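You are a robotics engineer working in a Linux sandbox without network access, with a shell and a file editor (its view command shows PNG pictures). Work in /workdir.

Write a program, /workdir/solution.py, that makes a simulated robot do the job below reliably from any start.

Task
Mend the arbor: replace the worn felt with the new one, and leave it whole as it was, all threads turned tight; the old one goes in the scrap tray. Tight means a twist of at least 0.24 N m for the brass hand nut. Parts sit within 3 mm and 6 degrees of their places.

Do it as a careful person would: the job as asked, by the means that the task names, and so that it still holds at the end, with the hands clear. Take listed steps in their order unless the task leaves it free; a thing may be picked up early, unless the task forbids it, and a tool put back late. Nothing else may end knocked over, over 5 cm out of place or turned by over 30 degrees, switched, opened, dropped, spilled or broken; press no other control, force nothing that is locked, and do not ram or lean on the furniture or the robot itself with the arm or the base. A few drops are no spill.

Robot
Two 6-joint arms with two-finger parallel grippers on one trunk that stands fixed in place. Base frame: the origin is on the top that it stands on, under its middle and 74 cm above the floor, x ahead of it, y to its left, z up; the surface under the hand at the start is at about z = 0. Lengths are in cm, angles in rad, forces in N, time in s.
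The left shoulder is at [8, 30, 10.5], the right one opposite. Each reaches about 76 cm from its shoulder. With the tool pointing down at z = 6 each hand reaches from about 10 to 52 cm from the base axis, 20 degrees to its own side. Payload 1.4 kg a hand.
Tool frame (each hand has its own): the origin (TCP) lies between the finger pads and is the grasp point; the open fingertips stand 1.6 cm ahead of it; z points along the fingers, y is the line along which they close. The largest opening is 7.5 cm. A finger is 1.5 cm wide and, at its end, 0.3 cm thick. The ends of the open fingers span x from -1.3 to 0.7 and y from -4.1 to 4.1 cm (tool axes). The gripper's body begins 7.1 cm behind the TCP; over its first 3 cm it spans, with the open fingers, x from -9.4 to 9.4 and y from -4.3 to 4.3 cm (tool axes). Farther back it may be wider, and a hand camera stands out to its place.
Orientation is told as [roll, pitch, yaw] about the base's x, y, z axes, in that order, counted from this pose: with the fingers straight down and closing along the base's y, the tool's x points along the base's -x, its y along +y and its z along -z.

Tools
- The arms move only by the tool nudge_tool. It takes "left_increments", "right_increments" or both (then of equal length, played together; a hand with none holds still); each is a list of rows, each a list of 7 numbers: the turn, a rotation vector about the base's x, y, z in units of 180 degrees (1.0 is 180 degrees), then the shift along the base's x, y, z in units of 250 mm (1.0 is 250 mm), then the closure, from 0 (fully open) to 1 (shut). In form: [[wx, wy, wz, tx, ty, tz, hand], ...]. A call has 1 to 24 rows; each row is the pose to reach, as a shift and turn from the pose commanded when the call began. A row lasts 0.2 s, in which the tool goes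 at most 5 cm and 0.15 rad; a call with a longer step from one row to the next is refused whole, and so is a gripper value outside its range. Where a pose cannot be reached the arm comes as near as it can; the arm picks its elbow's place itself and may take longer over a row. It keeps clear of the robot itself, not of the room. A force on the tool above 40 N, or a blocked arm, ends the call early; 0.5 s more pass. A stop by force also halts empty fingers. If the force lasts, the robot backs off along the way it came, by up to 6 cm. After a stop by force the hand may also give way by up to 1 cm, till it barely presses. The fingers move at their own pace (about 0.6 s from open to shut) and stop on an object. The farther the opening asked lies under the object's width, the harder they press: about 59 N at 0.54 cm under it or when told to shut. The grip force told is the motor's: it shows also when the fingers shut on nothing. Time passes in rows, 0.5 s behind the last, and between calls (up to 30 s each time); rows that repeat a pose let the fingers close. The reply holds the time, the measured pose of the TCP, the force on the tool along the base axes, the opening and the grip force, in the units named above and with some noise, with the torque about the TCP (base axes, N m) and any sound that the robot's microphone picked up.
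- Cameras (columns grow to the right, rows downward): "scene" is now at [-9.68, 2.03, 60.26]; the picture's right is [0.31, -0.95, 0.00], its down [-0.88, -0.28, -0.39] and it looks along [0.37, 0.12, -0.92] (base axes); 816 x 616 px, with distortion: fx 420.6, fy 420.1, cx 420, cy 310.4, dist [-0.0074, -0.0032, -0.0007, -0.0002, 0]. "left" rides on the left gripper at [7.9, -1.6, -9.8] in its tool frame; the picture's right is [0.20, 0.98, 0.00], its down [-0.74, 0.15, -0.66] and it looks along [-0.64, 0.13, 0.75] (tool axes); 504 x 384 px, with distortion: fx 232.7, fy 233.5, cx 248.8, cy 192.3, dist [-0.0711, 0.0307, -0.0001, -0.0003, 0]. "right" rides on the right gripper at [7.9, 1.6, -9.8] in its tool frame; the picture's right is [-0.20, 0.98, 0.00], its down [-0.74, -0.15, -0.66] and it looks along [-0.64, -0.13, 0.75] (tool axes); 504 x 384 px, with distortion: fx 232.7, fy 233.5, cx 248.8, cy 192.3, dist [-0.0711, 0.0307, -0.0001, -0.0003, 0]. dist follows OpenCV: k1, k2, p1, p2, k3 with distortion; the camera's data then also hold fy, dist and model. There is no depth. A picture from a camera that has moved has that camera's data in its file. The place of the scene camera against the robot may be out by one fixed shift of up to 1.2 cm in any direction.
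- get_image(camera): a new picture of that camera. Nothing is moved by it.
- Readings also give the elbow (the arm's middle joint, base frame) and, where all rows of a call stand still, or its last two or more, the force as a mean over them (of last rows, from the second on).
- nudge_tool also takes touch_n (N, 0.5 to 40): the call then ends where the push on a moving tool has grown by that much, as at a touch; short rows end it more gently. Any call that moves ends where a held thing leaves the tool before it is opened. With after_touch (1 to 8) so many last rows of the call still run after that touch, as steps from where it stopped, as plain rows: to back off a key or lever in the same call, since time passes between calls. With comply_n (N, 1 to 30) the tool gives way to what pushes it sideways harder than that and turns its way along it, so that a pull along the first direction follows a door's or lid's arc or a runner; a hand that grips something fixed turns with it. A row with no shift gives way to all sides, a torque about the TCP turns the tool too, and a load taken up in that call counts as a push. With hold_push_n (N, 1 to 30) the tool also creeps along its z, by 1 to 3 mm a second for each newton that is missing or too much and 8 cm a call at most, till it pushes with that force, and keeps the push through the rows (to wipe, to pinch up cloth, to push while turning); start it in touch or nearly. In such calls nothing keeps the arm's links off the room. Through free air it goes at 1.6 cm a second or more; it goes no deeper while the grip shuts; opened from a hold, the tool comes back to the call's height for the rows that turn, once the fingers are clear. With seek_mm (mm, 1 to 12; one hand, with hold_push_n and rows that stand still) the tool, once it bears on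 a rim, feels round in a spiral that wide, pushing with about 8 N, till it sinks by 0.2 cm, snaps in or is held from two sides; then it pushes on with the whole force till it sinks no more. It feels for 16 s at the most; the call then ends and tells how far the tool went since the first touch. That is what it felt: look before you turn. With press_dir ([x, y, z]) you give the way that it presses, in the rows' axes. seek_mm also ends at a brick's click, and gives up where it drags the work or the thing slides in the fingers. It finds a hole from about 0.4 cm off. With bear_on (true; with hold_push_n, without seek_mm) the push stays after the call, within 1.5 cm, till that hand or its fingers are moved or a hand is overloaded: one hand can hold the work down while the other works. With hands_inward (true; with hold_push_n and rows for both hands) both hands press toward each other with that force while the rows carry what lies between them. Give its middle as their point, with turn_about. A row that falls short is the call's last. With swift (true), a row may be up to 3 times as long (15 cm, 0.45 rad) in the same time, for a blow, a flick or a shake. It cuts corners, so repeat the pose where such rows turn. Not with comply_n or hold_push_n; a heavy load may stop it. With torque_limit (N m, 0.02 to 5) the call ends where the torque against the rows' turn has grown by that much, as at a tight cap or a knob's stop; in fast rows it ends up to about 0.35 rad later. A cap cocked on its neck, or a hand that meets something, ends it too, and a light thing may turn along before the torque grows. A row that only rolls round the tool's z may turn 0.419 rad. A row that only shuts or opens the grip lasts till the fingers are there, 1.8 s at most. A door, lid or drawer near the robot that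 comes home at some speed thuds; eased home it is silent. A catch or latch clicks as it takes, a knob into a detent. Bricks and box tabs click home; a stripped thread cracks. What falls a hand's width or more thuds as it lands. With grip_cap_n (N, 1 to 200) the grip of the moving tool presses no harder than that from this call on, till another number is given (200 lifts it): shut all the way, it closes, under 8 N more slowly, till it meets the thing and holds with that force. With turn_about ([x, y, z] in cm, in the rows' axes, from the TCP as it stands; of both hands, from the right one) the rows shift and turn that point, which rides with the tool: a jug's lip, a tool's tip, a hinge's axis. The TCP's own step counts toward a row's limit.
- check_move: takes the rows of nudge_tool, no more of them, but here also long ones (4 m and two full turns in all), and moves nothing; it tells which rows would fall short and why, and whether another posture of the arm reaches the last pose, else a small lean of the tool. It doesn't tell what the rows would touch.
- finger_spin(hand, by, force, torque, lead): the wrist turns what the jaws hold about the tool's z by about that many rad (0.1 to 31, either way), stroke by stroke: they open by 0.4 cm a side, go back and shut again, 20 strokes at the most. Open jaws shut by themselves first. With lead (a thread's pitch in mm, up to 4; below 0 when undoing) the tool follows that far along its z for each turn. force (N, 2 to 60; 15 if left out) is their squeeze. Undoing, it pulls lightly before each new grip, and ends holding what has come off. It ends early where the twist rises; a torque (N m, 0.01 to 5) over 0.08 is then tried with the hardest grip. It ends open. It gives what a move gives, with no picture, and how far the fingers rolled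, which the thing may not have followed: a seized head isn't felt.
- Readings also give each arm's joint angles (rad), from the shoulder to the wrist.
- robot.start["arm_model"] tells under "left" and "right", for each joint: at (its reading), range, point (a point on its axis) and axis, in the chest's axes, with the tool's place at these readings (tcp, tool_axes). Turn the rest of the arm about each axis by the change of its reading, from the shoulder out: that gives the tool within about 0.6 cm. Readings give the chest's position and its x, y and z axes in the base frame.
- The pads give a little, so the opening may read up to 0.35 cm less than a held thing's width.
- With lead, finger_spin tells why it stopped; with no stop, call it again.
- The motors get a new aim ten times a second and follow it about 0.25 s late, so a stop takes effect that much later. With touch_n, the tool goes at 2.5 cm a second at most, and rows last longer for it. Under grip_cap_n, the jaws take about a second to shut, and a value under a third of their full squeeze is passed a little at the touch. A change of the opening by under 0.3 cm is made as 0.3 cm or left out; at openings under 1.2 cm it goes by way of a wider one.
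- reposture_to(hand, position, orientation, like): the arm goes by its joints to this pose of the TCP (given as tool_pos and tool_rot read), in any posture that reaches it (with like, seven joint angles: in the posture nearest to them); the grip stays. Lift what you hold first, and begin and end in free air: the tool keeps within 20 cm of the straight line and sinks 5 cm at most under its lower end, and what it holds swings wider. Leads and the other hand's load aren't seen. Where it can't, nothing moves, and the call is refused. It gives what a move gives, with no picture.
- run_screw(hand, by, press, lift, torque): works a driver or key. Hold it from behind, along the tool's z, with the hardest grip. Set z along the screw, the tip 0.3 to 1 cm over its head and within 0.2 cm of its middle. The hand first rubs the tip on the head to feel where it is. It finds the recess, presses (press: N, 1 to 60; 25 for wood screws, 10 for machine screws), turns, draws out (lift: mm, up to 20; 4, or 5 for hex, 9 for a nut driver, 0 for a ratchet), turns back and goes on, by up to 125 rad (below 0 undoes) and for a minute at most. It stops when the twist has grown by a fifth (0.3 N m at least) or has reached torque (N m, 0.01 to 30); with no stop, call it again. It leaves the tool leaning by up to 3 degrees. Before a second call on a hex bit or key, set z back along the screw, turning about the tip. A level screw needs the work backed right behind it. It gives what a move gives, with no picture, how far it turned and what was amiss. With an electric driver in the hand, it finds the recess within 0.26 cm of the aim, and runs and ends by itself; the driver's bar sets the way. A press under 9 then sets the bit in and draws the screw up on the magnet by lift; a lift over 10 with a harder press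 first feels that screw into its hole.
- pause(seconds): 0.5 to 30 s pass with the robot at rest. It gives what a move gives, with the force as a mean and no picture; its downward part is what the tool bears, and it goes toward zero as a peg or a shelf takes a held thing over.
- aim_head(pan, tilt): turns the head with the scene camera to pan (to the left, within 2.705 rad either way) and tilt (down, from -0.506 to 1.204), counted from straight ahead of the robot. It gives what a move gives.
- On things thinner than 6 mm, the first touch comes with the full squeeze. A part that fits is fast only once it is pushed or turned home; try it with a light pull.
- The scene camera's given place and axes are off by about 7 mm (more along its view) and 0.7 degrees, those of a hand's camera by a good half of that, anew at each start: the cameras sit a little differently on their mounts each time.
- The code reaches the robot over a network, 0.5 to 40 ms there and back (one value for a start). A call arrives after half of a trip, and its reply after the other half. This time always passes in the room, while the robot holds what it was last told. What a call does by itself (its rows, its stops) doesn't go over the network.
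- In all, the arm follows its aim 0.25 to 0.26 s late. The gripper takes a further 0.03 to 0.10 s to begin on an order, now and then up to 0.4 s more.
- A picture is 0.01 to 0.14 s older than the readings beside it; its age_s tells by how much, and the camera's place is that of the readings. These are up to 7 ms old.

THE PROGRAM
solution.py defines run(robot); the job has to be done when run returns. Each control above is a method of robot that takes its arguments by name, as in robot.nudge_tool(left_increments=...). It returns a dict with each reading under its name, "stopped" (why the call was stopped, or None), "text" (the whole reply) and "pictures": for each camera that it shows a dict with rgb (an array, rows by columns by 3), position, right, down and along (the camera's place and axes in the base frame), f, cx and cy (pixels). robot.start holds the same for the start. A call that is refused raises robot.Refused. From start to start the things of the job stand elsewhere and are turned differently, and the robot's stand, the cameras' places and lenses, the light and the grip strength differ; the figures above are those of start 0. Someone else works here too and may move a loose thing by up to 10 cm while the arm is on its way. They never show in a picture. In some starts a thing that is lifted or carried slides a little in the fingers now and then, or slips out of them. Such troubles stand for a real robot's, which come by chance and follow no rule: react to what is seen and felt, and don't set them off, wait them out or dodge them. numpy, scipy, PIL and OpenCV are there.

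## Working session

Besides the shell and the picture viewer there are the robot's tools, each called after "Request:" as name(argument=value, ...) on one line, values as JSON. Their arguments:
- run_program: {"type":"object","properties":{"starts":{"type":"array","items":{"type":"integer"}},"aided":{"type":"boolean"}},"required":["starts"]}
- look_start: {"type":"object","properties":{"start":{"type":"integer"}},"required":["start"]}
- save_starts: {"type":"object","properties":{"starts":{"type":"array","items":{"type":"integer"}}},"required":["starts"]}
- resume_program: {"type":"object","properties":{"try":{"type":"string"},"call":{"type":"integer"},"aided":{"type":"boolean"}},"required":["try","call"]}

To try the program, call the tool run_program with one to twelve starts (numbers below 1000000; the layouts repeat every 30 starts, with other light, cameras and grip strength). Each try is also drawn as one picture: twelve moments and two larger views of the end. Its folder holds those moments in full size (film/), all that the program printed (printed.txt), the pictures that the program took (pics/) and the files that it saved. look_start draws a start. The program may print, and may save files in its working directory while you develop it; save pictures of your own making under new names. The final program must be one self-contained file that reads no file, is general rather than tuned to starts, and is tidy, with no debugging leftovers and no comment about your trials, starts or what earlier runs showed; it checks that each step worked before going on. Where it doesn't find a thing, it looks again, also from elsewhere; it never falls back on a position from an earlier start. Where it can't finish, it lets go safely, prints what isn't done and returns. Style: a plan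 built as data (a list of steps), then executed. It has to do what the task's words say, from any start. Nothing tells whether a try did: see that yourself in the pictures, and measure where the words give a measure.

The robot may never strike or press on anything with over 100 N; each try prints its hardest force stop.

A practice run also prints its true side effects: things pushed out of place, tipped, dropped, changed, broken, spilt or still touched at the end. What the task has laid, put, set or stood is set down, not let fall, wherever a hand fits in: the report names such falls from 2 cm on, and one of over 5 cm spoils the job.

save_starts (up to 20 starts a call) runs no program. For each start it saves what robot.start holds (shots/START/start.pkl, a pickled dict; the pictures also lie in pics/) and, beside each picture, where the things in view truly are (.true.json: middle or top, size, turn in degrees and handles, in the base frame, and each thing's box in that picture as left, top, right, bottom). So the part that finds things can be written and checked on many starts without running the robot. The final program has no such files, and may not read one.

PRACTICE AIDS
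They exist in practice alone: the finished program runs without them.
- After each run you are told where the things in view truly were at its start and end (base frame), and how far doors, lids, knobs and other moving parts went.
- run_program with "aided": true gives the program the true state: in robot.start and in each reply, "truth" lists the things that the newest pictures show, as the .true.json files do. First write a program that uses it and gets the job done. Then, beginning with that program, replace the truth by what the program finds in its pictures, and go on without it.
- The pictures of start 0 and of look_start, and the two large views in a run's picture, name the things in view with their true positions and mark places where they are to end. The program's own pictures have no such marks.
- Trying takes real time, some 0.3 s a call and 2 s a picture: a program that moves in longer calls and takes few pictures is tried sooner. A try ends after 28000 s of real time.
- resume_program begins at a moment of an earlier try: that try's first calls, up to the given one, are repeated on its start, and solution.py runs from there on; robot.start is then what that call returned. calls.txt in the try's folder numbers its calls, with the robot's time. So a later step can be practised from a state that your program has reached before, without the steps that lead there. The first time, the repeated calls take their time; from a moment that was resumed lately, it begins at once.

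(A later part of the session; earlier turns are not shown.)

```bash
cd /workdir && wc -l src/*.py dev/* && cat src/10_geometry.py src/20_vision.py
```

```text
   218 src/10_geometry.py
   193 src/20_vision.py
    51 src/25_find.py
   190 src/30_arm.py
    99 src/40_route.py
   453 src/50_job.py
    41 src/60_plan.py
     9 dev/a1.py
    32 dev/a2.py
     7 dev/a3.py
    10 dev/a4.py
     9 dev/a5.py
    19 dev/a6.py
    27 dev/a7.py
    24 dev/a8.py
    48 dev/a9.py
    76 dev/arborfit.py
    47 dev/base.py
     5 dev/build.sh
    21 dev/cam.py
    24 dev/collect.py
    19 dev/e1.py
    22 dev/e2.py
    13 dev/e3.py
    22 dev/e4.py
    33 dev/e5.py
    10 dev/e6.py
    22 dev/e7.py
     8 dev/e8.py
    49 dev/fingerfit.py
     6 dev/fingers.pkl
    57 dev/fit.py
    29 dev/kin.py
    31 dev/offs.py
    21 dev/replay.py
     4 dev/resume.sh
    15 dev/sheet.py
   315 dev/sweep.pkl
    21 dev/sweep.py
    14 dev/t2.py
    16 dev/tools.py
    84 dev/wrap.py
    37 dev/x1.py
    35 dev/x1b.py
    18 dev/x2.py
    34 dev/x3.py
     7 dev/x4.py
  2545 total
"""Replace the worn felt on the polishing arbor. Lengths in cm, angles in rad, forces in N."""
from collections import namedtuple
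from copy import copy
from functools import cached_property
from itertools import product

import cv2
import numpy as np
from scipy.sparse.csgraph import dijkstra
from scipy.spatial.transform import Rotation

# ---------------------------------------------------------------- shapes

Colour = namedtuple('Colour', 'tint tolerance')  # as View.tint gives it, less the mat's
MAT = Colour((-0.1, 0., 0.), (0.6, 0.07, 0.09))
BRASS = Colour((0., 0.38, -0.58), (0.8, 0.2, 0.28))
STEEL = Colour((0.25, 0.15, 0.13), (0.7, 0.09, 0.12))
SOOT = Colour((-0.7, 0.2, 0.), (0.5, 0.14, 0.15))
CREAM = Colour((0.8, 0.21, -0.01), (0.5, 0.1, 0.11))
PAPER = Colour((0.7, 0.18, 0.06), (0.45, 0.08, 0.08))
ORANGE = Colour((-0.3, 0.93, -0.85), (1.2, 0.38, 0.8))
BLUE = Colour((-0.2, -0.04, 0.21), (0.6, 0.1, 0.11))

Part = namedtuple('Part', 'name colour radius height wall hole seat grip_depth soft')
NUT = Part('brass hand nut', BRASS, 1.825, 1.9, 1.38, 0.63, 12.0, 1.45, False)
FLANGE = Part('steel flange', STEEL, 2.135, 1.1, 1.03, 0.625, 10.9, 0.85, False)
WORN_FELT = Part('worn felt', SOOT, 2.91, 2.5, 2.44, 0.64, 8.4, 1.8, True)
NEW_FELT = Part('new felt', CREAM, 2.91, 2.5, 2.44, 0.64, 8.4, 1.8, True)
RIM_BEVEL, HOLE_BEVEL = 0.07, 0.11

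PLATE = np.array([4.5, 5.5, 1.22])
BOLT_X, BOLT_Y, BOLT_RADIUS, BOLT_LOW, BOLT_TOP = 3.3, 4.3, 0.675, 1.39, 1.54
COLLAR_RADIUS, COLLAR_TOP = 2.25, 5.56
SPINDLE_RADIUS, SPINDLE_TOP = 0.58, 13.4
THREAD_PITCH = 0.175
TRAY = np.array([6.5, 6.0, 3.0])
TRAY_FLOOR = 0.4
LEAFLET_HALF_WIDTH, LEAFLET_LENGTH, LEAFLET_LEAN = 21., 29.7, 0.47

OPENING = 7.5
FINGER_REACH = 1.6
FINGER_EDGE = np.array([[-4.39, 0.18, -2.66], [-0.66, -0.04, 1.36], [0.51, 0.01, 1.58],
                        [0.54, 0.28, 1.60], [0.59, 0.74, -1.19], [0.60, 2.51, -5.43]])
UP = np.array([0., 0., 1.])
TOOL_DOWN = np.diag([-1., 1., -1.])


class Pose(namedtuple('Pose', 'p R')):
    """A rigid placement: position p and axes R (columns)."""

    def __matmul__(self, other):
        return Pose(self.p + self.R @ other.p, self.R @ other.R)

    def __call__(self, points):
        return np.asarray(points, float) @ self.R.T + self.p

    @property
    def inverse(self):
        return Pose(-self.R.T @ self.p, self.R.T)

    def moved(self, shift, turn=(0, 0, 0), pivot=None):
        pivot = self.p if pivot is None else pivot
        R = rotation(turn)
        return Pose(pivot + R @ (self.p - pivot) + shift, R @ self.R)

    def way_to(self, other):
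        return other.p - self.p, Rotation.from_matrix(other.R @ self.R.T).as_rotvec()


def rotation(vector):
    return Rotation.from_rotvec(vector).as_matrix()


def square_up(matrix):
    u, _, vt = np.linalg.svd(matrix)
    return u @ vt


def upright(position, yaw=0.):
    return Pose(np.array(position, float), rotation(yaw * UP))


def pointing_down(position, yaw):
    return Pose(np.array(position, float), rotation(yaw * UP) @ TOOL_DOWN)


def levelled(pose, height=0.):
    return upright([*pose.p[:2], height], heading(pose.R[:, 0]))


def heading(vector):
    return np.arctan2(vector[..., 1], vector[..., 0])


def wrap(angle):
    return (angle + np.pi) % (2 * np.pi) - np.pi


def line(a, b, n):
    a, b = np.array(a, float), np.array(b, float)
    share = (np.arange(n) + 0.5) / n
    return np.c_[a + share[:, None] * (b - a), np.tile((b - a) / np.linalg.norm(b - a), (n, 1))]


def circle(x, y, z, radius, n):
    angle = np.linspace(0, 2 * np.pi, n, endpoint=False)
    c, s, zero = np.cos(angle), np.sin(angle), np.zeros(n)
    return np.c_[x + radius * c, y + radius * s, z + zero, -s, c, zero]


def rectangle(x, y, z, n, corner=0.):
    sides = [line([k * x, corner - y, z], [k * x, y - corner, z], n) for k in (-1, 1)]
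    return np.vstack(sides + [line([corner - x, k * y, z], [x - corner, k * y, z], n) for k in (-1, 1)])


def grid(xs, ys, step, z=0.):
    x, y = np.meshgrid(np.arange(xs[0], xs[1] + 1e-6, step), np.arange(ys[0], ys[1] + 1e-6, step))
    return np.c_[x.ravel(), y.ravel(), np.full(x.size, z)]


def flanks(low, high, radius, eye, n):
    """The two lines along which an upright cylinder ends as seen from the eye."""
    half = np.arccos(min(1, radius / np.hypot(*eye[:2])))
    ends = [radius * np.array([np.cos(a), np.sin(a)]) for a in heading(eye) + np.array([-half, half])]
    return np.vstack([line([*end, low], [*end, high], n) for end in ends])


def unhidden(edges, eye, solids):
    """The edge points (rows of place and direction) that no cylinder (x, y, low, high, radius) hides."""
    point = edges[:, :3]
    ray = eye - point
    ray[:, 2] = np.where(np.abs(ray[:, 2]) < 1e-6, 1e-6, ray[:, 2])
    seen = np.ones(len(point), bool)
    for x, y, low, high, radius in solids:
        ends = np.clip((np.array([[low + 0.04], [high - 0.04]]) - point[:, 2]) / ray[:, 2], 0, 1)
        first, last = ends.min(0), ends.max(0)
        off = point[:, :2] - [x, y]
        nearest = np.clip(-(off * ray[:, :2]).sum(1) / ((ray[:, :2] ** 2).sum(1) + 1e-9), first, last)
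        seen &= (last == first) | (np.linalg.norm(off + nearest[:, None] * ray[:, :2], axis=1) > radius - 0.04)
    return edges[seen]


def wall_edges(part, top, eye):
    """The edges of a part's outer wall, and the solid that this wall is."""
    low, high = top - part.wall, top - RIM_BEVEL
    edges = [circle(0, 0, high, part.radius, 64), circle(0, 0, low, part.radius, 56), flanks(low, high, part.radius, eye, int(2 * part.wall))]
    return np.vstack(edges), (0, 0, low, high, part.radius)


def hole_edges(part, top, eye):
    """The mouth of a part's hole, and what shows of its other end."""
    mouth, end = (circle(0, 0, z, part.hole, 20) for z in (top - HOLE_BEVEL, top - part.height + HOLE_BEVEL))
    ray = eye - end[:, :3]
    at_mouth = end[:, :2] + ray[:, :2] / ray[:, 2:] * (part.height - 2 * HOLE_BEVEL)
    return np.vstack([mouth, end[np.linalg.norm(at_mouth, axis=1) < part.hole - 0.15]])


def part_outline(part, squash=1.):
    """Outline of a loose part about the middle of its top face, squashed along its y."""
    def outline(eye):
        edges, solid = wall_edges(part, 0, eye)
        return np.vstack([unhidden(edges, eye, [solid]), hole_edges(part, 0, eye)]) * np.tile([1, squash, 1], 2)
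    return outline


def arbor_outline(stack, low=0., high=np.inf):
    """Outline of the arbor about the foot of its axis; stack maps its parts to the heights of their tops."""
    stack = dict(stack)

    def outline(eye):
        x, y, z = PLATE
        edges = [circle(0, 0, COLLAR_TOP, COLLAR_RADIUS, 40), rectangle(x, y, z, 15, 0.7)]
        solids = [(0, 0, z, 3, 2.6), (0, 0, 3, COLLAR_TOP, COLLAR_RADIUS), (0, 0, COLLAR_TOP, 7.8, 1.3),
                  (0, 0, 7.8, NEW_FELT.seat, FLANGE.radius), (0, 0, NEW_FELT.seat, 13, SPINDLE_RADIUS)]
        for bolt in product((-BOLT_X, BOLT_X), (-BOLT_Y, BOLT_Y)):
            edges += [circle(*bolt, top, BOLT_RADIUS, 12) for top in (BOLT_LOW, BOLT_TOP)]
            solids.append((*bolt, z, BOLT_TOP, BOLT_RADIUS))
        for wall, solid in (wall_edges(part, top, eye) for part, top in stack.items()):
            edges.append(wall)
            solids.append(solid)
        if not stack:
            edges.append(circle(0, 0, NEW_FELT.seat, FLANGE.radius, 56))
        if NUT not in stack:
            bare = max([NEW_FELT.seat, *stack.values()])
            edges += [circle(0, 0, SPINDLE_TOP, 0.53, 16), flanks(bare, 13, SPINDLE_RADIUS, eye, 6)]
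        edges = unhidden(np.vstack(edges), eye, solids)
        if NUT in stack:
            edges = np.vstack([edges, hole_edges(NUT, stack[NUT], eye)])
        return edges[(edges[:, 2] >= low) & (edges[:, 2] <= high)]
    return outline


def tray_outline(eye):
    return rectangle(*TRAY, 24, 1.2)


def on_leaflet(across, up):
    """A point of the leaflet's face, from the middle of its foot; the leaflet leans back along x."""
    return [up * np.sin(LEAFLET_LEAN), across, up * np.cos(LEAFLET_LEAN)]


def leaflet_corners(margin=0.):
    half, low, high = LEAFLET_HALF_WIDTH + margin, -margin, LEAFLET_LENGTH + margin
    return np.array([on_leaflet(*corner) for corner in ((-half, low), (half, low), (half, high), (-half, high))])


def leaflet_border(margin=0., n=30):
    corners = leaflet_corners(margin)
    return np.vstack([line(a, b, n) for a, b in zip(corners, np.roll(corners, 1, 0))])


def finger_outline(gap):
    pieces = []
    for side in (-1, 1):
        corner = (FINGER_EDGE + [0, gap / 2, 0]) * [1, side, 1]
        pieces += [line(a, b, n) for a, b, n in zip(corner, corner[1:], (24, 5, 2, 12, 18))]
    return lambda eye: np.vstack(pieces)


# ---------------------------------------------------------------- seeing

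Fit = namedtuple('Fit', 'pose support count')
GAMMA = 2.


def camera_pose(picture):
    axes = np.array([picture['right'], picture['down'], picture['along']], float).T
    return Pose(np.array(picture['position'], float), square_up(axes))


class View:
    """A picture with the place of its camera."""

    def __init__(self, picture, pose=None, mat=None):
        self.picture, self.rgb, self.mat = picture, np.ascontiguousarray(picture['rgb']), mat
        self.pose = camera_pose(picture) if pose is None else pose
        self.focal = np.array([picture['f'], picture.get('fy', picture['f'])], float)
        self.centre = np.array([picture['cx'], picture['cy']], float)
        self.dist = np.array(picture.get('dist', np.zeros(5)), float)
        self.open = np.zeros(self.rgb.shape[:2], np.uint8)
        self.open[3:-3, 3:-3] = 1

    def from_pose(self, pose):
        other = copy(self)
        other.pose = pose
        return other

    def pixel(self, points):
        local = (np.asarray(points, float) - self.pose.p) @ self.pose.R
        x, y = (np.clip(local[..., i] / np.maximum(local[..., 2], 1e-3), -2.5, 2.5) for i in (0, 1))
        k1, k2, p1, p2, k3 = self.dist
        r2 = np.minimum(x * x + y * y, 2.5)
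        scale = 1 + r2 * (k1 + r2 * (k2 + r2 * k3))
        return self.centre + self.focal * np.stack([x * scale + 2 * p1 * x * y + p2 * (r2 + 2 * x * x),
                                                    y * scale + p1 * (r2 + 2 * y * y) + 2 * p2 * x * y], -1)

    def sample(self, image, pixels):
        pixels = pixels.astype(np.float32)
        return cv2.remap(image, pixels[..., 0], pixels[..., 1], cv2.INTER_LINEAR)

    def shows(self, pixels):
        u, v = np.moveaxis(np.round(pixels).astype(int), -1, 0)
        return self.open[np.clip(v, 0, self.open.shape[0] - 1), np.clip(u, 0, self.open.shape[1] - 1)] > 0

    def cover(self, points, margin=2, convex=True):
        """Leave out what the body with these corners hides."""
        corners = np.round(self.pixel(points[self.pose.inverse(points)[:, 2] > 0.5])).astype(np.int32)
        if len(corners) > 2:
            corners = cv2.convexHull(corners) if convex else corners
            cv2.fillPoly(self.open, [corners], 0)
            cv2.polylines(self.open, [corners], True, 0, 2 * margin + 1)

    @cached_property
    def tint(self):
        """Log brightness, red against green, and blue against green."""
        red, green, blue = cv2.split(np.log(cv2.GaussianBlur(self.rgb.astype(np.float32), (0, 0), 0.7) + 4))
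        return np.dstack([(red + green + blue) / 3, red - green, blue - green])

    def commonest_tint(self, points):
        pixels = self.pixel(points)
        tints = self.sample(self.tint, pixels[self.shows(pixels)][:, None])[:, 0]
        alike = np.abs(tints[::7, None, 1:] - tints[:, 1:]).max(2) < 0.03
        return np.median(tints[alike[alike.sum(1).argmax()]], 0)

    def likeness(self, colour):
        return np.exp(-0.5 * (((self.tint - self.mat - colour.tint) / colour.tolerance) ** 4).sum(2)).astype(np.float32)

    def share(self, likeness, points):
        """The mean likeness over each row of points, of which half at least should be in sight."""
        pixels = self.pixel(points)
        seen = self.shows(pixels)
        return (self.sample(likeness, pixels) * seen).sum(1) / np.maximum(seen.sum(1), points.shape[1] / 2)

    @cached_property
    def gradient(self):
        light = (self.rgb.astype(np.float32) / 255) ** GAMMA
        red, green, blue = cv2.split(cv2.GaussianBlur(light, (0, 0), 0.6))
        grey = (red + green + blue) / 3
        channels = np.dstack([grey, 1.5 * (red - green), 1.5 * (blue - (red + green) / 2)])
        level = 8 * GAMMA * (cv2.GaussianBlur(grey, (0, 0), 9) + 0.02)[..., None]
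        return [cv2.Sobel(channels, cv2.CV_32F, dx, 1 - dx) / level for dx in (1, 0)]

    def edge_strength(self, pixels, normals):
        gx, gy = (self.sample(g, pixels) for g in self.gradient)
        nx, ny = normals.T[:, :, None, None].astype(np.float32)
        return np.maximum(np.linalg.norm(gx * nx + gy * ny, axis=2) - 0.7 * np.linalg.norm(gy * nx - gx * ny, axis=2), 0)

    def trace(self, outline, pose):
        """The outline's visible points, with their pixels and normals in the picture."""
        edges = outline(pose.inverse(self.pose.p))
        points = pose(edges[:, :3])
        pixels = self.pixel(points)
        along = self.pixel(points + 0.01 * edges[:, 3:] @ pose.R.T) - pixels
        along /= np.linalg.norm(along, axis=1, keepdims=True) + 1e-12
        seen = self.shows(pixels)
        return points[seen], pixels[seen], np.c_[-along[:, 1], along[:, 0]][seen]

    def nearest_edges(self, pixels, normals, reach):
        """For each point: how far along its normal the likeliest edge lies, and how clear that edge is."""
        steps = np.arange(-reach, reach + 0.01, 0.5)
        across = pixels[:, None] + steps[None, :, None] * normals[:, None]
        aside = np.c_[-normals[:, 1], normals[:, 0]][:, None]
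        edge = sum(self.edge_strength(across + k * aside, normals) for k in (-1, 0, 1)) / 3
        inner = edge[:, 1:-1]
        score = ((inner >= edge[:, :-2]) & (inner > edge[:, 2:])) * np.sqrt(inner) * np.exp(-1.4 * (steps[1:-1] / reach) ** 2)
        best, rows = score.argmax(1) + 1, np.arange(len(pixels))
        a, b, c = (edge[rows, best + k] for k in (-1, 0, 1))
        offset = steps[best] + 0.25 * np.clip((a - c) / np.minimum(a - 2 * b + c, -1e-9), -1, 1)
        return offset, (score.max(1) > 0) * np.clip((b - 0.012) / 0.03, 0, 1)

    def slide(self, outline, pose, radius):
        """The shift of the outline in the picture that suits the edges best, and its score."""
        _, pixels, normals = self.trace(outline, pose)
        if len(pixels) < 12:
            return np.zeros(2), 0.
        span = np.arange(-radius, radius + 1.)
        shifts = np.stack(np.meshgrid(span, span), -1).reshape(-1, 2)
        score = np.minimum(self.edge_strength(pixels[:, None] + shifts, normals), 0.06).mean(0) / 0.06
        return shifts[score.argmax()], score.max()

    def slid(self, outline, pose, radius):
        shift, score = self.slide(outline, pose, radius)
        depth = self.pose.inverse(self.trace(outline, pose)[0].mean(0))[2] if score else 0.
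        return pose.moved(self.pose.R[:, :2] @ (shift / self.focal * depth)), score

    def jacobian(self, points, pivot):
        """Change of the points' pixels with a shift and a turn about the pivot."""
        moves = [np.broadcast_to(axis, points.shape) for axis in np.eye(3)] + [np.cross(axis, points - pivot) for axis in np.eye(3)]
        return np.stack([(self.pixel(points + 1e-4 * move) - self.pixel(points)) / 1e-4 for move in moves], -1)

    def fit(self, outline, expected, spread, start=None, pivot=None, reaches=(4, 3, 2, 2)):
        """Lay an outline on the picture's edges; spread is how far its shift and turn may be from the expected."""
        pivot = expected.p if pivot is None else pivot
        pose = expected if start is None else start
        prior = np.diag(1 / np.asarray(spread, float) ** 2)
        for reach in reaches:
            points, pixels, normals = self.trace(outline, pose)
            if len(points) < 12:
                return Fit(pose, 0., len(points))
            offset, clear = self.nearest_edges(pixels, normals, reach)
            hub = (pose @ expected.inverse)(pivot)
            astray = np.r_[hub - pivot, expected.way_to(pose)[1]]
            slope = np.einsum('ni,nij->nj', normals, self.jacobian(points, hub))
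            step = np.zeros(6)
            for width in (reach, reach / 2, reach / 3, reach / 4):
                weighted = slope.T * clear / (1 + ((offset - slope @ step) / width) ** 2) ** 2
                step = np.linalg.solve(weighted @ slope + prior, weighted @ offset - prior @ astray)
            pose = pose.moved(step[:3], step[3:], hub)
        return Fit(pose, float(np.mean((clear > 0.3) & (np.abs(offset - slope @ step) < 0.9))), len(points))


def spread(shift, tilt, yaw=None, height=None):
    return [shift, shift, shift if height is None else height, tilt, tilt, tilt if yaw is None else yaw]


def fit_arbor_afresh(view, stack, expected):
    """Find the arbor's plate and its top separately, then fit the whole."""
    plate, top = arbor_outline(stack, high=2), arbor_outline(stack, low=8)
    tries = [(view.slide(plate, pose, 14), pose) for pose in (expected.moved(0, turn * UP) for turn in np.linspace(-0.15, 0.15, 7))]
    (plate_shift, _), pose = max(tries, key=lambda found: found[0][1])
    hub = pose([0, 0, SPINDLE_TOP])
    slopes, shifts = [], []
    for outline, shift in ((plate, plate_shift), (top, view.slide(top, pose, 30)[0])):
        points = view.trace(outline, pose)[0][::6]
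        slopes.append(view.jacobian(points, hub).reshape(-1, 6))
        shifts.append(np.tile(shift, len(points)))
    slope, shift = np.vstack(slopes), np.concatenate(shifts)
    loose = spread(1., 0.08)
    step = np.linalg.solve(slope.T @ slope / 9 + np.diag(1 / np.square(loose)), slope.T @ shift / 9)
    return view.fit(arbor_outline(stack), pose, loose, pose.moved(step[:3], step[3:], hub), hub, (6, 5, 4, 3, 2, 2))


def cover_hand(view, tool, gap):
    for side in (-1, 1):
        corner = np.vstack([FINGER_EDGE, [[0.6, 2.7, -7], [-8, 0, -7]]])
        view.cover(tool((corner + [0, gap / 2, 0]) * [1, side, 1]), convex=False)
    view.cover(tool([[x, y, z] for x in (-9, 1) for y in (-6.4, 6.4) for z in (-6.2, -9)]))


def cover_part(view, part, pose):
    view.cover(pose(np.vstack([circle(0, 0, z, part.radius, 24)[:, :3] for z in (0, -part.wall)])))


def fit_camera_mount(picture, told, gap):
    """The hand camera's place on the tool, from where the fingers show in its picture."""
    view, fingers, tool = View(picture, told), finger_outline(gap), upright([0, 0, 0])
    guesses = [view.slid(fingers, tool.moved(depth * told.R[:, 2]), 24) for depth in np.linspace(-1.8, 1.8, 13)]
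    guesses.sort(key=lambda guess: -guess[1])
    fits = [view.fit(fingers, tool, spread(0.4, 0.006), guess, told.p, (6, 4, 3, 2, 2)) for guess, _ in guesses[:3]]
    best = max(fits, key=lambda fit: fit.support)
    return best._replace(pose=best.pose.inverse @ told)
```

```bash
cd /workdir && cat src/25_find.py src/30_arm.py
```

```text
Looks = namedtuple('Looks', 'colour inside outside outline yaws step least')
BENCH = (-4., 42.), (-24., 41.)


def looks_of(part):
    face = np.vstack([circle(0, 0, 0, radius, 12) for radius in (part.hole + 0.35, part.radius - 0.3)])
    beside = np.vstack([circle(0, 0, -part.wall / 2, part.radius + 0.5 + part.wall / 4, 20), circle(0, 0, 0, 0.15, 6)])
    return Looks(part.colour, face, beside, part_outline(part), [0.], 0.35, 0.6)


def arbor_looks(stack):
    x, y, z = PLATE
    return Looks(BLUE, rectangle(x - 0.6, y - 0.6, z, 6), rectangle(x + 1, y + 1, z / 2, 6), arbor_outline(stack),
                 np.radians(np.arange(-90, 90, 10)), 0.6, 0.55)


TRAY_LOOKS = Looks(ORANGE, rectangle(*(TRAY - [0.6, 0.6, 0]), 8, 0.5), rectangle(*(TRAY + [0.8, 0.8, 0]), 8), tray_outline,
                   np.radians(np.arange(-90, 90, 10)), 0.6, 0.55)
LEAFLET_LOOKS = Looks(PAPER, leaflet_border(-1., 10), leaflet_border(1.2, 10), lambda eye: leaflet_border(),
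                      np.radians(np.arange(-60, 61, 4)), 1., 0.4)


def likely_places(view, looks, area, height=0.):
    """Level poses in this area of the bench at which the picture has the thing's colour, the best first."""
    places, likeness = grid(*area, looks.step, height), view.likeness(looks.colour)
    scores = np.zeros((len(looks.yaws), len(places)))
    for score, yaw in zip(scores, looks.yaws):
        for sign, points in ((1, looks.inside), (-1, looks.outside)):
            score += sign * view.share(likeness, places[:, None] + upright([0, 0, 0], yaw)(points[:, :3]))
    for _ in range(4):
        turn, spot = np.unravel_index(scores.argmax(), scores.shape)
        if scores[turn, spot] > 0.3:
            yield upright(places[spot], looks.yaws[turn]), scores[turn, spot]
        scores[:, np.linalg.norm(places - places[spot], axis=1) < 2.5] = 0


def find(view, looks, area, height=0.):
    """The pose of a thing in this area of the bench, or None."""
    best, best_score = None, 0.
    for guess, score in likely_places(view, looks, area, height):
        start = view.slid(looks.outline, guess, 8)[0]
        fit = view.fit(looks.outline, guess, spread(2 * looks.step, 0.01, 0.15, 0.3), start, reaches=(5, 4, 3, 2, 2))
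        if fit.support > looks.least and fit.support + score > best_score:
            best, best_score = fit.pose, fit.support + score
    return best


def around(place, reach):
    return tuple((middle - reach, middle + reach) for middle in place[:2])


# ---------------------------------------------------------------- the left arm

class Trouble(Exception):
    """Something did not go as it should."""


class Slip(Trouble):
    """The part has left the fingers."""


def damped_solve(matrices, vectors):
    across = matrices.transpose(0, 2, 1)
    return np.linalg.solve(across @ matrices + 0.1 * np.eye(6), across @ vectors[..., None])[..., 0]


def in_steps(poses, length, angle):
    """The poses, with so many between them that no step shifts or turns by more than this."""
    path = poses[:1]
    for start, end in zip(poses, poses[1:]):
        shift, turn = start.way_to(end)
        count = int(np.ceil(max(np.linalg.norm(shift) / length, np.linalg.norm(turn) / angle, 1e-6)))
        path += [start.moved(shift * k / count, turn * k / count) for k in range(1, count + 1)]
    return path


class Chain:
    """Kinematics of the arm, for many postures at once."""

    def __init__(self, start):
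        model = start['arm_model']['left']
        chest = Pose(np.array(start['chest position']), np.array(start['chest axes']).T)
        self.used = np.linalg.norm(model['axis'], axis=1) > 0.5
        self.rest = np.array(model['at'])[self.used]
        self.low, self.high = np.array(model['range'])[self.used].T
        self.points = chest(model['point'])[self.used]
        axes = np.array(model['axis'])[self.used] @ chest.R.T
        self.axes = axes / np.linalg.norm(axes, axis=1, keepdims=True)
        self.tool = chest @ Pose(np.array(model['tcp']), square_up(np.array(model['tool_axes']).T))

    def forward(self, angles):
        """The tool's places and axes, and how they change with each joint."""
        shift, R = np.zeros((len(angles), 3)), np.tile(np.eye(3), (len(angles), 1, 1))
        points, axes = [], []
        for point, axis, angle in zip(self.points, self.axes, (angles - self.rest).T):
            points.append(R @ point + shift)
            axes.append(R @ axis)
            R = R @ rotation(angle[:, None] * axis)
            shift = points[-1] - R @ point
        places = R @ self.tool.p + shift
        slopes = np.concatenate([np.cross(axes, places - points), axes], 2).transpose(1, 2, 0)
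        return places, R @ self.tool.R, slopes

    def misfit(self, angles, places, axes):
        now, now_axes, slopes = self.forward(angles)
        return np.c_[places - now, Rotation.from_matrix(axes @ now_axes.transpose(0, 2, 1)).as_rotvec()], slopes

    def bearing(self, places):
        return heading(places - self.points[0])

    def inverse(self, places, axes, offsets=0., margin=-1.):
        """Joint angles for tool poses that point about downward, and whether they meet them.

        Where a joint comes within the margin of its end, the tool keeps its place and leans.
        """
        bearing, low, high = self.bearing(places), self.low + margin, self.high - margin
        angles = np.tile(self.rest, (len(places), 1))
        angles[:, 0], angles[:, 5] = -bearing, wrap(heading(-axes[:, :, 0]) - bearing)
        weight = np.repeat([1., 3.], 3)
        for _ in range(30):
            error, slopes = self.misfit(angles + offsets, places, axes)
            slopes *= weight[:, None]
            step = damped_solve(slopes, error * weight)
            free = np.where(step > 0, angles < high, angles > low)
            step = damped_solve(slopes * free[:, None], error * weight)
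            angles = np.clip(angles + step / np.maximum(1, np.abs(step).max(1, keepdims=True) / 0.5), low, high)
            if np.abs(step).max() < 1e-5:
                break
        return angles, (np.linalg.norm(error[:, :3], axis=1) < 0.1) & (np.linalg.norm(error[:, 3:], axis=1) < 0.15)


class Hand:
    """The left hand. Its poses are true ones: sightings of the arbor teach it how its readings are off."""
    DOUBT = np.r_[np.radians([1.5, 1.5, 1.5, 2.5, 2.5, 2.5]), 1.3, 1.3, 0.6]
    NOISE = np.repeat([0.08, 0.005], 3)
    DITHER = np.outer([12, 12, -9, -9, 6, 6, -4, -4, 2, 0], [1, 1, -1, 1, 1, 1]) / 1000
    ROWS = 24

    def __init__(self, robot):
        self.robot, self.chain = robot, Chain(robot.start)
        self.joint_offsets, self.base_offset, self.sightings = np.zeros(6), np.zeros(3), []
        self.take(robot.start)
        self.closure, self.mat = 1 - min(1, self.gap / OPENING), None
        self.told_mount = self.mount = self.read.inverse @ camera_pose(robot.start['pictures']['left'])

    def take(self, reply):
        self.read = Pose(np.array(reply['left_tool_pos']), Rotation.from_euler('xyz', reply['left_tool_rot']).as_matrix() @ TOOL_DOWN)
        self.gap, self.force, self.moment = reply['left_finger_gap'], np.array(reply['left_force']), np.array(reply['left_moment'])

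    @property
    def joints(self):
        return self.chain.inverse(self.read.p[None], self.read.R[None])[0]

    @property
    def tool(self):
        return self.tool_at(self.joints)

    def tool_at(self, joints):
        places, axes, _ = self.chain.forward(joints + self.joint_offsets)
        return Pose(places[0] + self.base_offset, axes[0])

    def joints_for(self, places, axes):
        """The joint readings at these poses, and whether they are within reach."""
        return self.chain.inverse(places - self.base_offset, axes, self.joint_offsets, 0.025)

    def nearest(self, pose):
        return self.tool_at(self.joints_for(pose.p[None], pose.R[None])[0])

    def as_read(self, poses, dither=False):
        """The readings at these poses. A dying shake of the joints at the end frees them of their friction."""
        angles, _ = self.joints_for(np.array([pose.p for pose in poses]), np.array([pose.R for pose in poses]))
        if dither:
            angles = np.vstack([angles, angles[-1] + self.DITHER])
        return [Pose(*pose) for pose in zip(*self.chain.forward(angles)[:2])]

    def learn(self, true_tool):
        """Refit the offsets to all sightings, with this one of where the tool is now."""
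        self.sightings.append((self.joints[0], *true_tool))
        angles, places, axes = (np.array(column) for column in zip(*self.sightings))
        trust = 1 / self.NOISE / max(1, len(angles) / 6) ** 0.5
        for _ in range(3):
            offsets = np.r_[self.joint_offsets, self.base_offset]
            error, slopes = self.chain.misfit(angles + self.joint_offsets, places - self.base_offset, axes)
            slopes = np.concatenate([slopes, np.tile(np.eye(6, 3), (len(angles), 1, 1))], 2)
            matrix = np.vstack([*(slopes * trust[:, None]), np.diag(1 / self.DOUBT)])
            offsets += np.linalg.lstsq(matrix, np.r_[(error * trust).ravel(), -offsets / self.DOUBT], rcond=None)[0]
            self.joint_offsets, self.base_offset = offsets[:6], offsets[6:]

    def picture(self):
        picture = self.robot.get_image(camera='left')['pictures']['left']
        self.read = camera_pose(picture) @ self.told_mount.inverse
        return picture

    def look(self):
        """A new view from the hand, without what the hand itself hides."""
        view = View(self.picture(), self.tool @ self.mount, self.mat)
        cover_hand(view, self.tool, self.gap)
        return view

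    def rows(self, origin, readings):
        ways = (origin.way_to(reading) for reading in readings)
        return [[*map(float, turn / np.pi), *map(float, shift / 25), float(self.closure)] for shift, turn in ways]

    def can_follow(self, poses):
        rows = self.rows(self.read, self.as_read(poses))
        return 'fall short' not in self.robot.check_move(left_increments=rows)['text']

    def send(self, rows, **options):
        reply = self.robot.nudge_tool(left_increments=rows, **options)
        self.take(reply)
        if 'left the tool' in reply['text']:
            raise Slip('the part slipped out of the fingers')
        return reply['stopped']

    def follow(self, poses, pace=3., dither=False, **options):
        """Go through the poses in straight lines, at so many cm a row. Returns why it stopped early."""
        path = in_steps([self.tool, *poses], pace, 0.144)
        readings = in_steps([self.read, *self.as_read(path[1:], dither)], 4.8, 0.149)
        for first in range(0, len(readings) - 1, self.ROWS):
            stopped = self.send(self.rows(readings[first], readings[first + 1:first + 1 + self.ROWS]), **options)
            if stopped:
                return stopped
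        return None

    def go(self, *poses, **options):
        stopped = self.follow(poses, **options)
        if stopped:
            raise Trouble(f'the arm was stopped ({stopped})')

    def rise(self, height, **options):
        self.go(self.tool.moved(height * UP), **options)

    def shut(self, force):
        self.closure = 1.
        self.send(self.rows(self.read, [self.read]), grip_cap_n=force)

    def open(self, gap=OPENING):
        self.closure = 1 - min(1, gap / OPENING)
        self.send(self.rows(self.read, [self.read]))
```

```bash
cd /workdir && cat src/40_route.py src/60_plan.py; cat dev/wrap.py dev/build.sh dev/resume.sh dev/replay.py
```

```text
# ---------------------------------------------------------------- keeping clear

Solid = namedtuple('Solid', 'pose half rounding')
MARGIN = 1.5
TRAVEL_HEIGHTS = 7.5, 17.2
ROLL_LIMIT, ROLL_LEVER = 1.9, 5.


def post(place, low, high, radius):
    return Solid(upright([*place[:2], (low + high) / 2]), np.array([0, 0, (high - low) / 2]), radius)


def box(pose, middle, half):
    return Solid(pose @ upright(middle), np.array(half, float), 0.)


def distance(solid, points):
    out = np.abs(solid.pose.inverse(points)) - solid.half
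    beside = np.linalg.norm(np.maximum(out[..., :2], 0), axis=-1) + np.minimum(out[..., :2].max(-1), 0)
    return np.maximum(beside - solid.rounding, out[..., 2])


def hand_shape(gap):
    """Points on the fingers, the gripper's body and the camera, in the tool frame."""
    points = []
    for z in (1.6, 0.8, 0., -1.2, -2.7, -4., -5.2):
        far = np.interp(z, [-6.4, -2.7, 1.6], [-9.4, -4.4, -0.7])
        thick = np.interp(z, [-5.4, -1.2, 1.6], [2.5, 0.75, 0.3])
        points += [[x, side * (gap / 2 + y), z] for x in np.linspace(far, 0.6, 3) for y in (0, thick) for side in (-1, 1)]
    half = max(5., gap / 2 + 2.6)
    points += [[x, y, -6.4] for x in np.linspace(-9.4, 0.8, 6) for y in np.linspace(-half, half, 7)]
    points += list(rectangle(5.1, half, -10, 5)[:, :3] - [4.3, 0, 0])
    points += [[8.8 + x, -1.8 + y, -10.8 + z] for x, y, z in product((-6, -4, -2, 0, 2), (-2, 0, 2), (-2, 2))]
    return np.array(points)


class Router:
    """Ways for the upright hand among solids. A station is x, y, z and the tool's roll against the arm's bearing."""

    def __init__(self, hand, shape, solids):
        self.hand, self.shape, self.solids = hand, shape, solids

    def axes(self, stations):
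        return rotation((self.hand.chain.bearing(stations[:, :3]) + stations[:, 3])[:, None] * UP) @ TOOL_DOWN

    def poses(self, stations):
        return [Pose(*pose) for pose in zip(stations[:, :3], self.axes(stations))]

    def station(self, pose):
        return np.r_[pose.p, wrap(heading(-pose.R[:, 0]) - self.hand.chain.bearing(pose.p))]

    def reachable(self, stations):
        return self.hand.joints_for(stations[:, :3], self.axes(stations))[1]

    def clearance(self, stations):
        points = stations[:, None, :3] + self.shape @ self.axes(stations).transpose(0, 2, 1)
        return np.min([distance(solid, points).min(1) for solid in self.solids], 0)

    @staticmethod
    def apart(a, b):
        return np.linalg.norm((a - b) * [1, 1, 1, ROLL_LEVER], axis=-1)

    def between(self, a, b, step):
        return np.linspace(a, b, 2 + int(self.apart(a, b) / step))[1:]

    def route(self, goal):
        """Poses along a short clear way to the goal, or None. Near its ends the way may be as tight as they are."""
        ends = np.array([self.station(self.hand.tool), goal])
        tight = self.clearance(ends) - 0.2

        def passable(a, b):
            stations = self.between(a, b, 1.)
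            from_ends = self.apart(stations[:, None], ends)
            needed = np.minimum(MARGIN, (tight + 0.2 * np.maximum(0, from_ends - 6)).min(1))
            return np.all(self.clearance(stations) >= needed) and np.all(self.reachable(stations) | (from_ends[:, 0] < 3))

        low, high = TRAVEL_HEIGHTS
        box_low, box_high = [*ends[:, :2].min(0) - 9, low, -ROLL_LIMIT], [*ends[:, :2].max(0) + 9, high, ROLL_LIMIT]
        above = [[*end[:2], z, end[3]] for end in ends for z in np.linspace(low, high, 7)]
        beside = [np.r_[point[:3], end[3]] for end in ends for point in circle(*end[:3], 6., 12)]
        nodes = np.vstack([above, beside, np.random.default_rng(0).uniform(box_low, box_high, (300, 4))])
        nodes = np.vstack([ends, nodes[self.reachable(nodes) & (self.clearance(nodes) >= min(MARGIN, tight.max()))]])
        cost, passed = self.apart(nodes[:, None], nodes) + 1, set()
        for _ in range(600):
            before = dijkstra(cost, indices=1, return_predecessors=True)[1]
            if before[0] < 0:
                break
            way = [0]
            while way[-1] != 1:
                way.append(before[way[-1]])
            legs = list(zip(way, way[1:]))
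            blocked = next((leg for leg in legs if leg not in passed and not passable(*nodes[list(leg)])), None)
            if blocked is None:
                return self.poses(np.vstack([self.between(nodes[a], nodes[b], 3.) for a, b in legs]))
            passed.update(legs[:legs.index(blocked)])
            cost[blocked] = cost[blocked[::-1]] = 0
        return None


# ---------------------------------------------------------------- the plan

PLAN = [
    ('find the things on the bench', Job.survey),
    ('calibrate the hand over the arbor', Job.calibrate),
    ('unscrew the nut and lay it aside', Job.lay_aside, NUT),
    ('take off the flange and lay it aside', Job.lay_aside, FLANGE),
    ('put the worn felt in the scrap tray', Job.scrap, WORN_FELT),
    ('put the new felt on the spindle', Job.slip_on, NEW_FELT),
    ('put the flange back', Job.slip_on, FLANGE),
    ('screw the nut down', Job.screw_on, NUT),
    ('tighten the nut', Job.tighten, NUT),
    ('take the hand away', Job.withdraw),
]
ATTEMPTS = 6


def carry_out(job, name, action, *parts):
    """Try a step until it has worked; returns whether it has."""
    trouble = None
    for _ in range(ATTEMPTS):
        try:
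            if trouble:
                job.recover(trouble)
            action(job, *parts)
            return True
        except (Trouble, job.robot.Refused) as error:
            trouble = error
            print(f'{name}: {error}')
    return False


def run(robot):
    job = Job(robot)
    for done, step in enumerate(PLAN):
        if not carry_out(job, *step):
            print('Not done:', '; '.join(name for name, *_ in PLAN[done:]))
            return
    print('The arbor is mended.')


# ======== development wrapper
import pickle, time, traceback, sys
np.set_printoptions(precision=2, suppress=True, linewidth=200)
LOG, TRACE, TRUTH = [], [], {}
RESUME = None
def say(*a):
    TRACE.append(' '.join(str(x) for x in a))
class Logged:
    def __init__(s, robot):
        s.robot, s.start, s.Refused = robot, robot.start, robot.Refused
        s.old = pickle.load(open(RESUME[0], 'rb'))[:RESUME[1] + 1] if RESUME else []
        if s.old: s.start = s.old[0][2]
        LOG.append(('start', {}, s.start))
    def __getattr__(s, name):
        def call(**kw):
            if len(LOG) < len(s.old):
                assert s.old[len(LOG)][0] == name, (len(LOG), name, s.old[len(LOG)][0]); r = s.old[len(LOG)][2]
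            else: r = getattr(s.robot, name)(**kw)
            LOG.append((name, kw, r))
            for t in r.get('truth', []): TRUTH[t['name']] = t
            if name == 'nudge_tool':
                rows = kw['left_increments']; e = np.array(rows[-1])
                extra = [l for l in r['text'].split('\n') if not l.startswith(('right', 'left_', 'chest', 'head', 't:', 'left joints'))]
                say(' ' * DEPTH[0], '#%d' % (len(LOG) - 1), 't%.0f' % r['t'], 'n%d' % len(rows), 'd', e[3:6] * 25, 'w%.2f' % (e[2] * np.pi), '->', np.array(r['left_tool_pos']), 'yaw%.3f' % r['left_tool_rot'][2], 'F', r['left_force'], 'Mz', r['left_moment'][2], 'gap', r['left_finger_gap'], *extra)
            elif name == 'get_image':
                tr = [(t['name'][:5], t['centre'], t['tilt']) for t in r.get('truth', []) if t['name'] in ('brass hand nut', 'steel flange', 'worn felt', 'new felt')]
                if tr != LAST[0]: say(' ' * DEPTH[0], '#%d' % (len(LOG) - 1), 'pic', kw['camera'], [t for t in tr if t not in LAST[0]])
                else: say(' ' * DEPTH[0], '#%d' % (len(LOG) - 1), 'pic', kw['camera'])
                LAST[0] = tr
            elif name == 'check_move' and 'short' in r['text']: say(' ' * DEPTH[0], 'check', r['text'][:130])
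            return r
        return call
DEPTH, LAST, FITS = [0], [[]], []
def brief(x):
    if isinstance(x, Part): return x.name
    if isinstance(x, Pose): return '%s tilt%s' % (x.p, np.degrees(x.R[:2, 2]).round(1))
    if isinstance(x, (tuple, list)) and len(x) < 5: return '(' + ','.join(brief(y) for y in x) + ')'
    if isinstance(x, np.ndarray): return str(x) if x.size < 7 else 'array'
    if isinstance(x, float): return '%.2f' % x
    return str(x) if isinstance(x, (int, str, bool, np.bool_, type(None))) else '.'
def traced(cls, name, quiet):
    f = getattr(cls, name)
    def g(self, *a, **k):
        if not quiet: say(' ' * DEPTH[0] + name, *map(brief, a))
        DEPTH[0] += 1; n = len(FITS)
        try: r = f(self, *a, **k)
        except Trouble as e:
            if not getattr(e, 'said', 0): say(' ' * DEPTH[0], 'TROUBLE in', name, e, FITS[n:][-3:]); e.said = 1
            raise
        finally: DEPTH[0] -= 1
        if name == 'check_grasp': say(' ' * DEPTH[0] + ' grasp', brief(self.grasp), FITS[n:][-3:])
        elif name == 'sight_arbor': say(' ' * DEPTH[0] + ' arbor', brief(self.arbor.inverse @ r), FITS[n:][-3:], 'tool', self.hand.tool.p)
        elif name == 'gauge': say(' ' * DEPTH[0] + ' gauge %.2f' % self.stack[a[0]], FITS[-1:])
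        elif r is not None and name != 'steer': say(' ' * DEPTH[0] + name, '=', brief(r))
        return r
    setattr(cls, name, g)
for _n, _f in list(vars(Job).items()):
    if type(_f).__name__ == 'function' and _n not in ('__init__', 'solids', 'router', 'tool_for', 'on_axis', 'cover_fixtures', 'overview', 'aim_over_spindle', 'cover_held', 'views', 'try_travel', 'rise_to', 'spot', 'check_bench', 'map_mat', 'landing', 'fetch'):
        traced(Job, _n, _n in ('check_grasp', 'sight_arbor', 'steer', 'gauge', 'let_go', 'grip'))
JOBS = []
_init = Job.__init__
def _noted_init(self, r): _init(self, r); JOBS.append(self)
Job.__init__ = _noted_init
_fit = View.fit
def _logged_fit(self, outline, *a, **k):
    r = _fit(self, outline, *a, **k); FITS.append((round(r.support, 2), r.count)); SHOWN.append((len(LOG) - 1, self, outline, r)) if KEEP else None
    return r
View.fit = _logged_fit; SHOWN, KEEP = [], False
_find = find
def find(*a, **k):
    n = len(FITS); r = _find(*a, **k)
    if len(FITS) > n: say(' ' * DEPTH[0] + ' find', [c for c, v in globals().items() if v is a[1].colour][0], brief(r), FITS[n:])
    return r
_run = run
def run(robot):
    t = time.time()
    try: _run(Logged(robot))
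    except Exception: say(traceback.format_exc()); print(traceback.format_exc()[-200:])
    finally:
        if not KEEP:
            pickle.dump(LOG, open('log.pkl', 'wb')); open('trace.txt', 'w').write('\n'.join(TRACE) + '\n')
        print('calls', len(LOG), 'real', round(time.time() - t), 'cpu', round(time.process_time()), 'troubles', [l.strip()[:90] for l in TRACE if 'TROUBLE' in l][:6])
#!/bin/bash
# build.sh [experiment]: sources (+ experiment) + wrapper -> solution.py ; build.sh final: sources only
cd /workdir
if [ "$1" = final ]; then cat src/*.py > solution.py; elif [ -n "$1" ]; then cat src/[1-5]*.py dev/$1.py dev/wrap.py > solution.py; else cat src/*.py dev/wrap.py > solution.py; fi
python3 -m py_compile solution.py && wc -l solution.py; rm -rf __pycache__
#!/bin/bash
# resume.sh RUN CALL : make the built solution replay that run's log up to the call
cd /workdir; d=$(ls -d runs/$1* | tail -1)
sed -i "s#^RESUME = None#RESUME = ('/workdir/$d/log.pkl', $2)#" solution.py; grep -n "^$2 " $d/calls.txt; tail -1 $d/calls.txt
# usage: exec, then replay('010_start2'[, experiment]) ; fills SHOWN/TRACE
import glob,sys
def replay(run_name, exp=None, upto=100000):
    G=globals()
    files=sorted(glob.glob('/workdir/src/[1-5]*.py'))+[f'/workdir/dev/{exp}.py'] if exp else sorted(glob.glob('/workdir/src/*.py'))
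    for f in files+['/workdir/dev/wrap.py']: exec(compile(open(f).read(),f,'exec'),G)
    G['KEEP']=True; G['RESUME']=(sorted(glob.glob(f'/workdir/runs/{run_name}*'))[0]+'/log.pkl',upto)
    class End(BaseException): pass
    class R:
        start=None; Refused=type('Refused',(Exception,),{})
        def __getattr__(s,n): raise End()
    try: G['run'](R())
    except End: pass
_s=open('/workdir/dev/tools.py').read(); exec(_s[_s.index('def zoom'):])
def overlay(entry,k=3,box=None,gamma=.7):
    n,v,o,f=entry; _,px,_=v.trace(o,f.pose)
    if box is None:
        if len(px)==0: px=np.array([[250,190.]])
        lo=np.maximum(px.min(0)-25,0).astype(int); hi=(px.max(0)+25).astype(int); box=(*lo,*hi)
    im=zoom(v.rgb,*box,k,[(px,(0,0,255))],gamma)
    cv2.putText(im,'%d %.2f'%(n,f.support),(2,12),0,.45,(0,255,255)); return im
```

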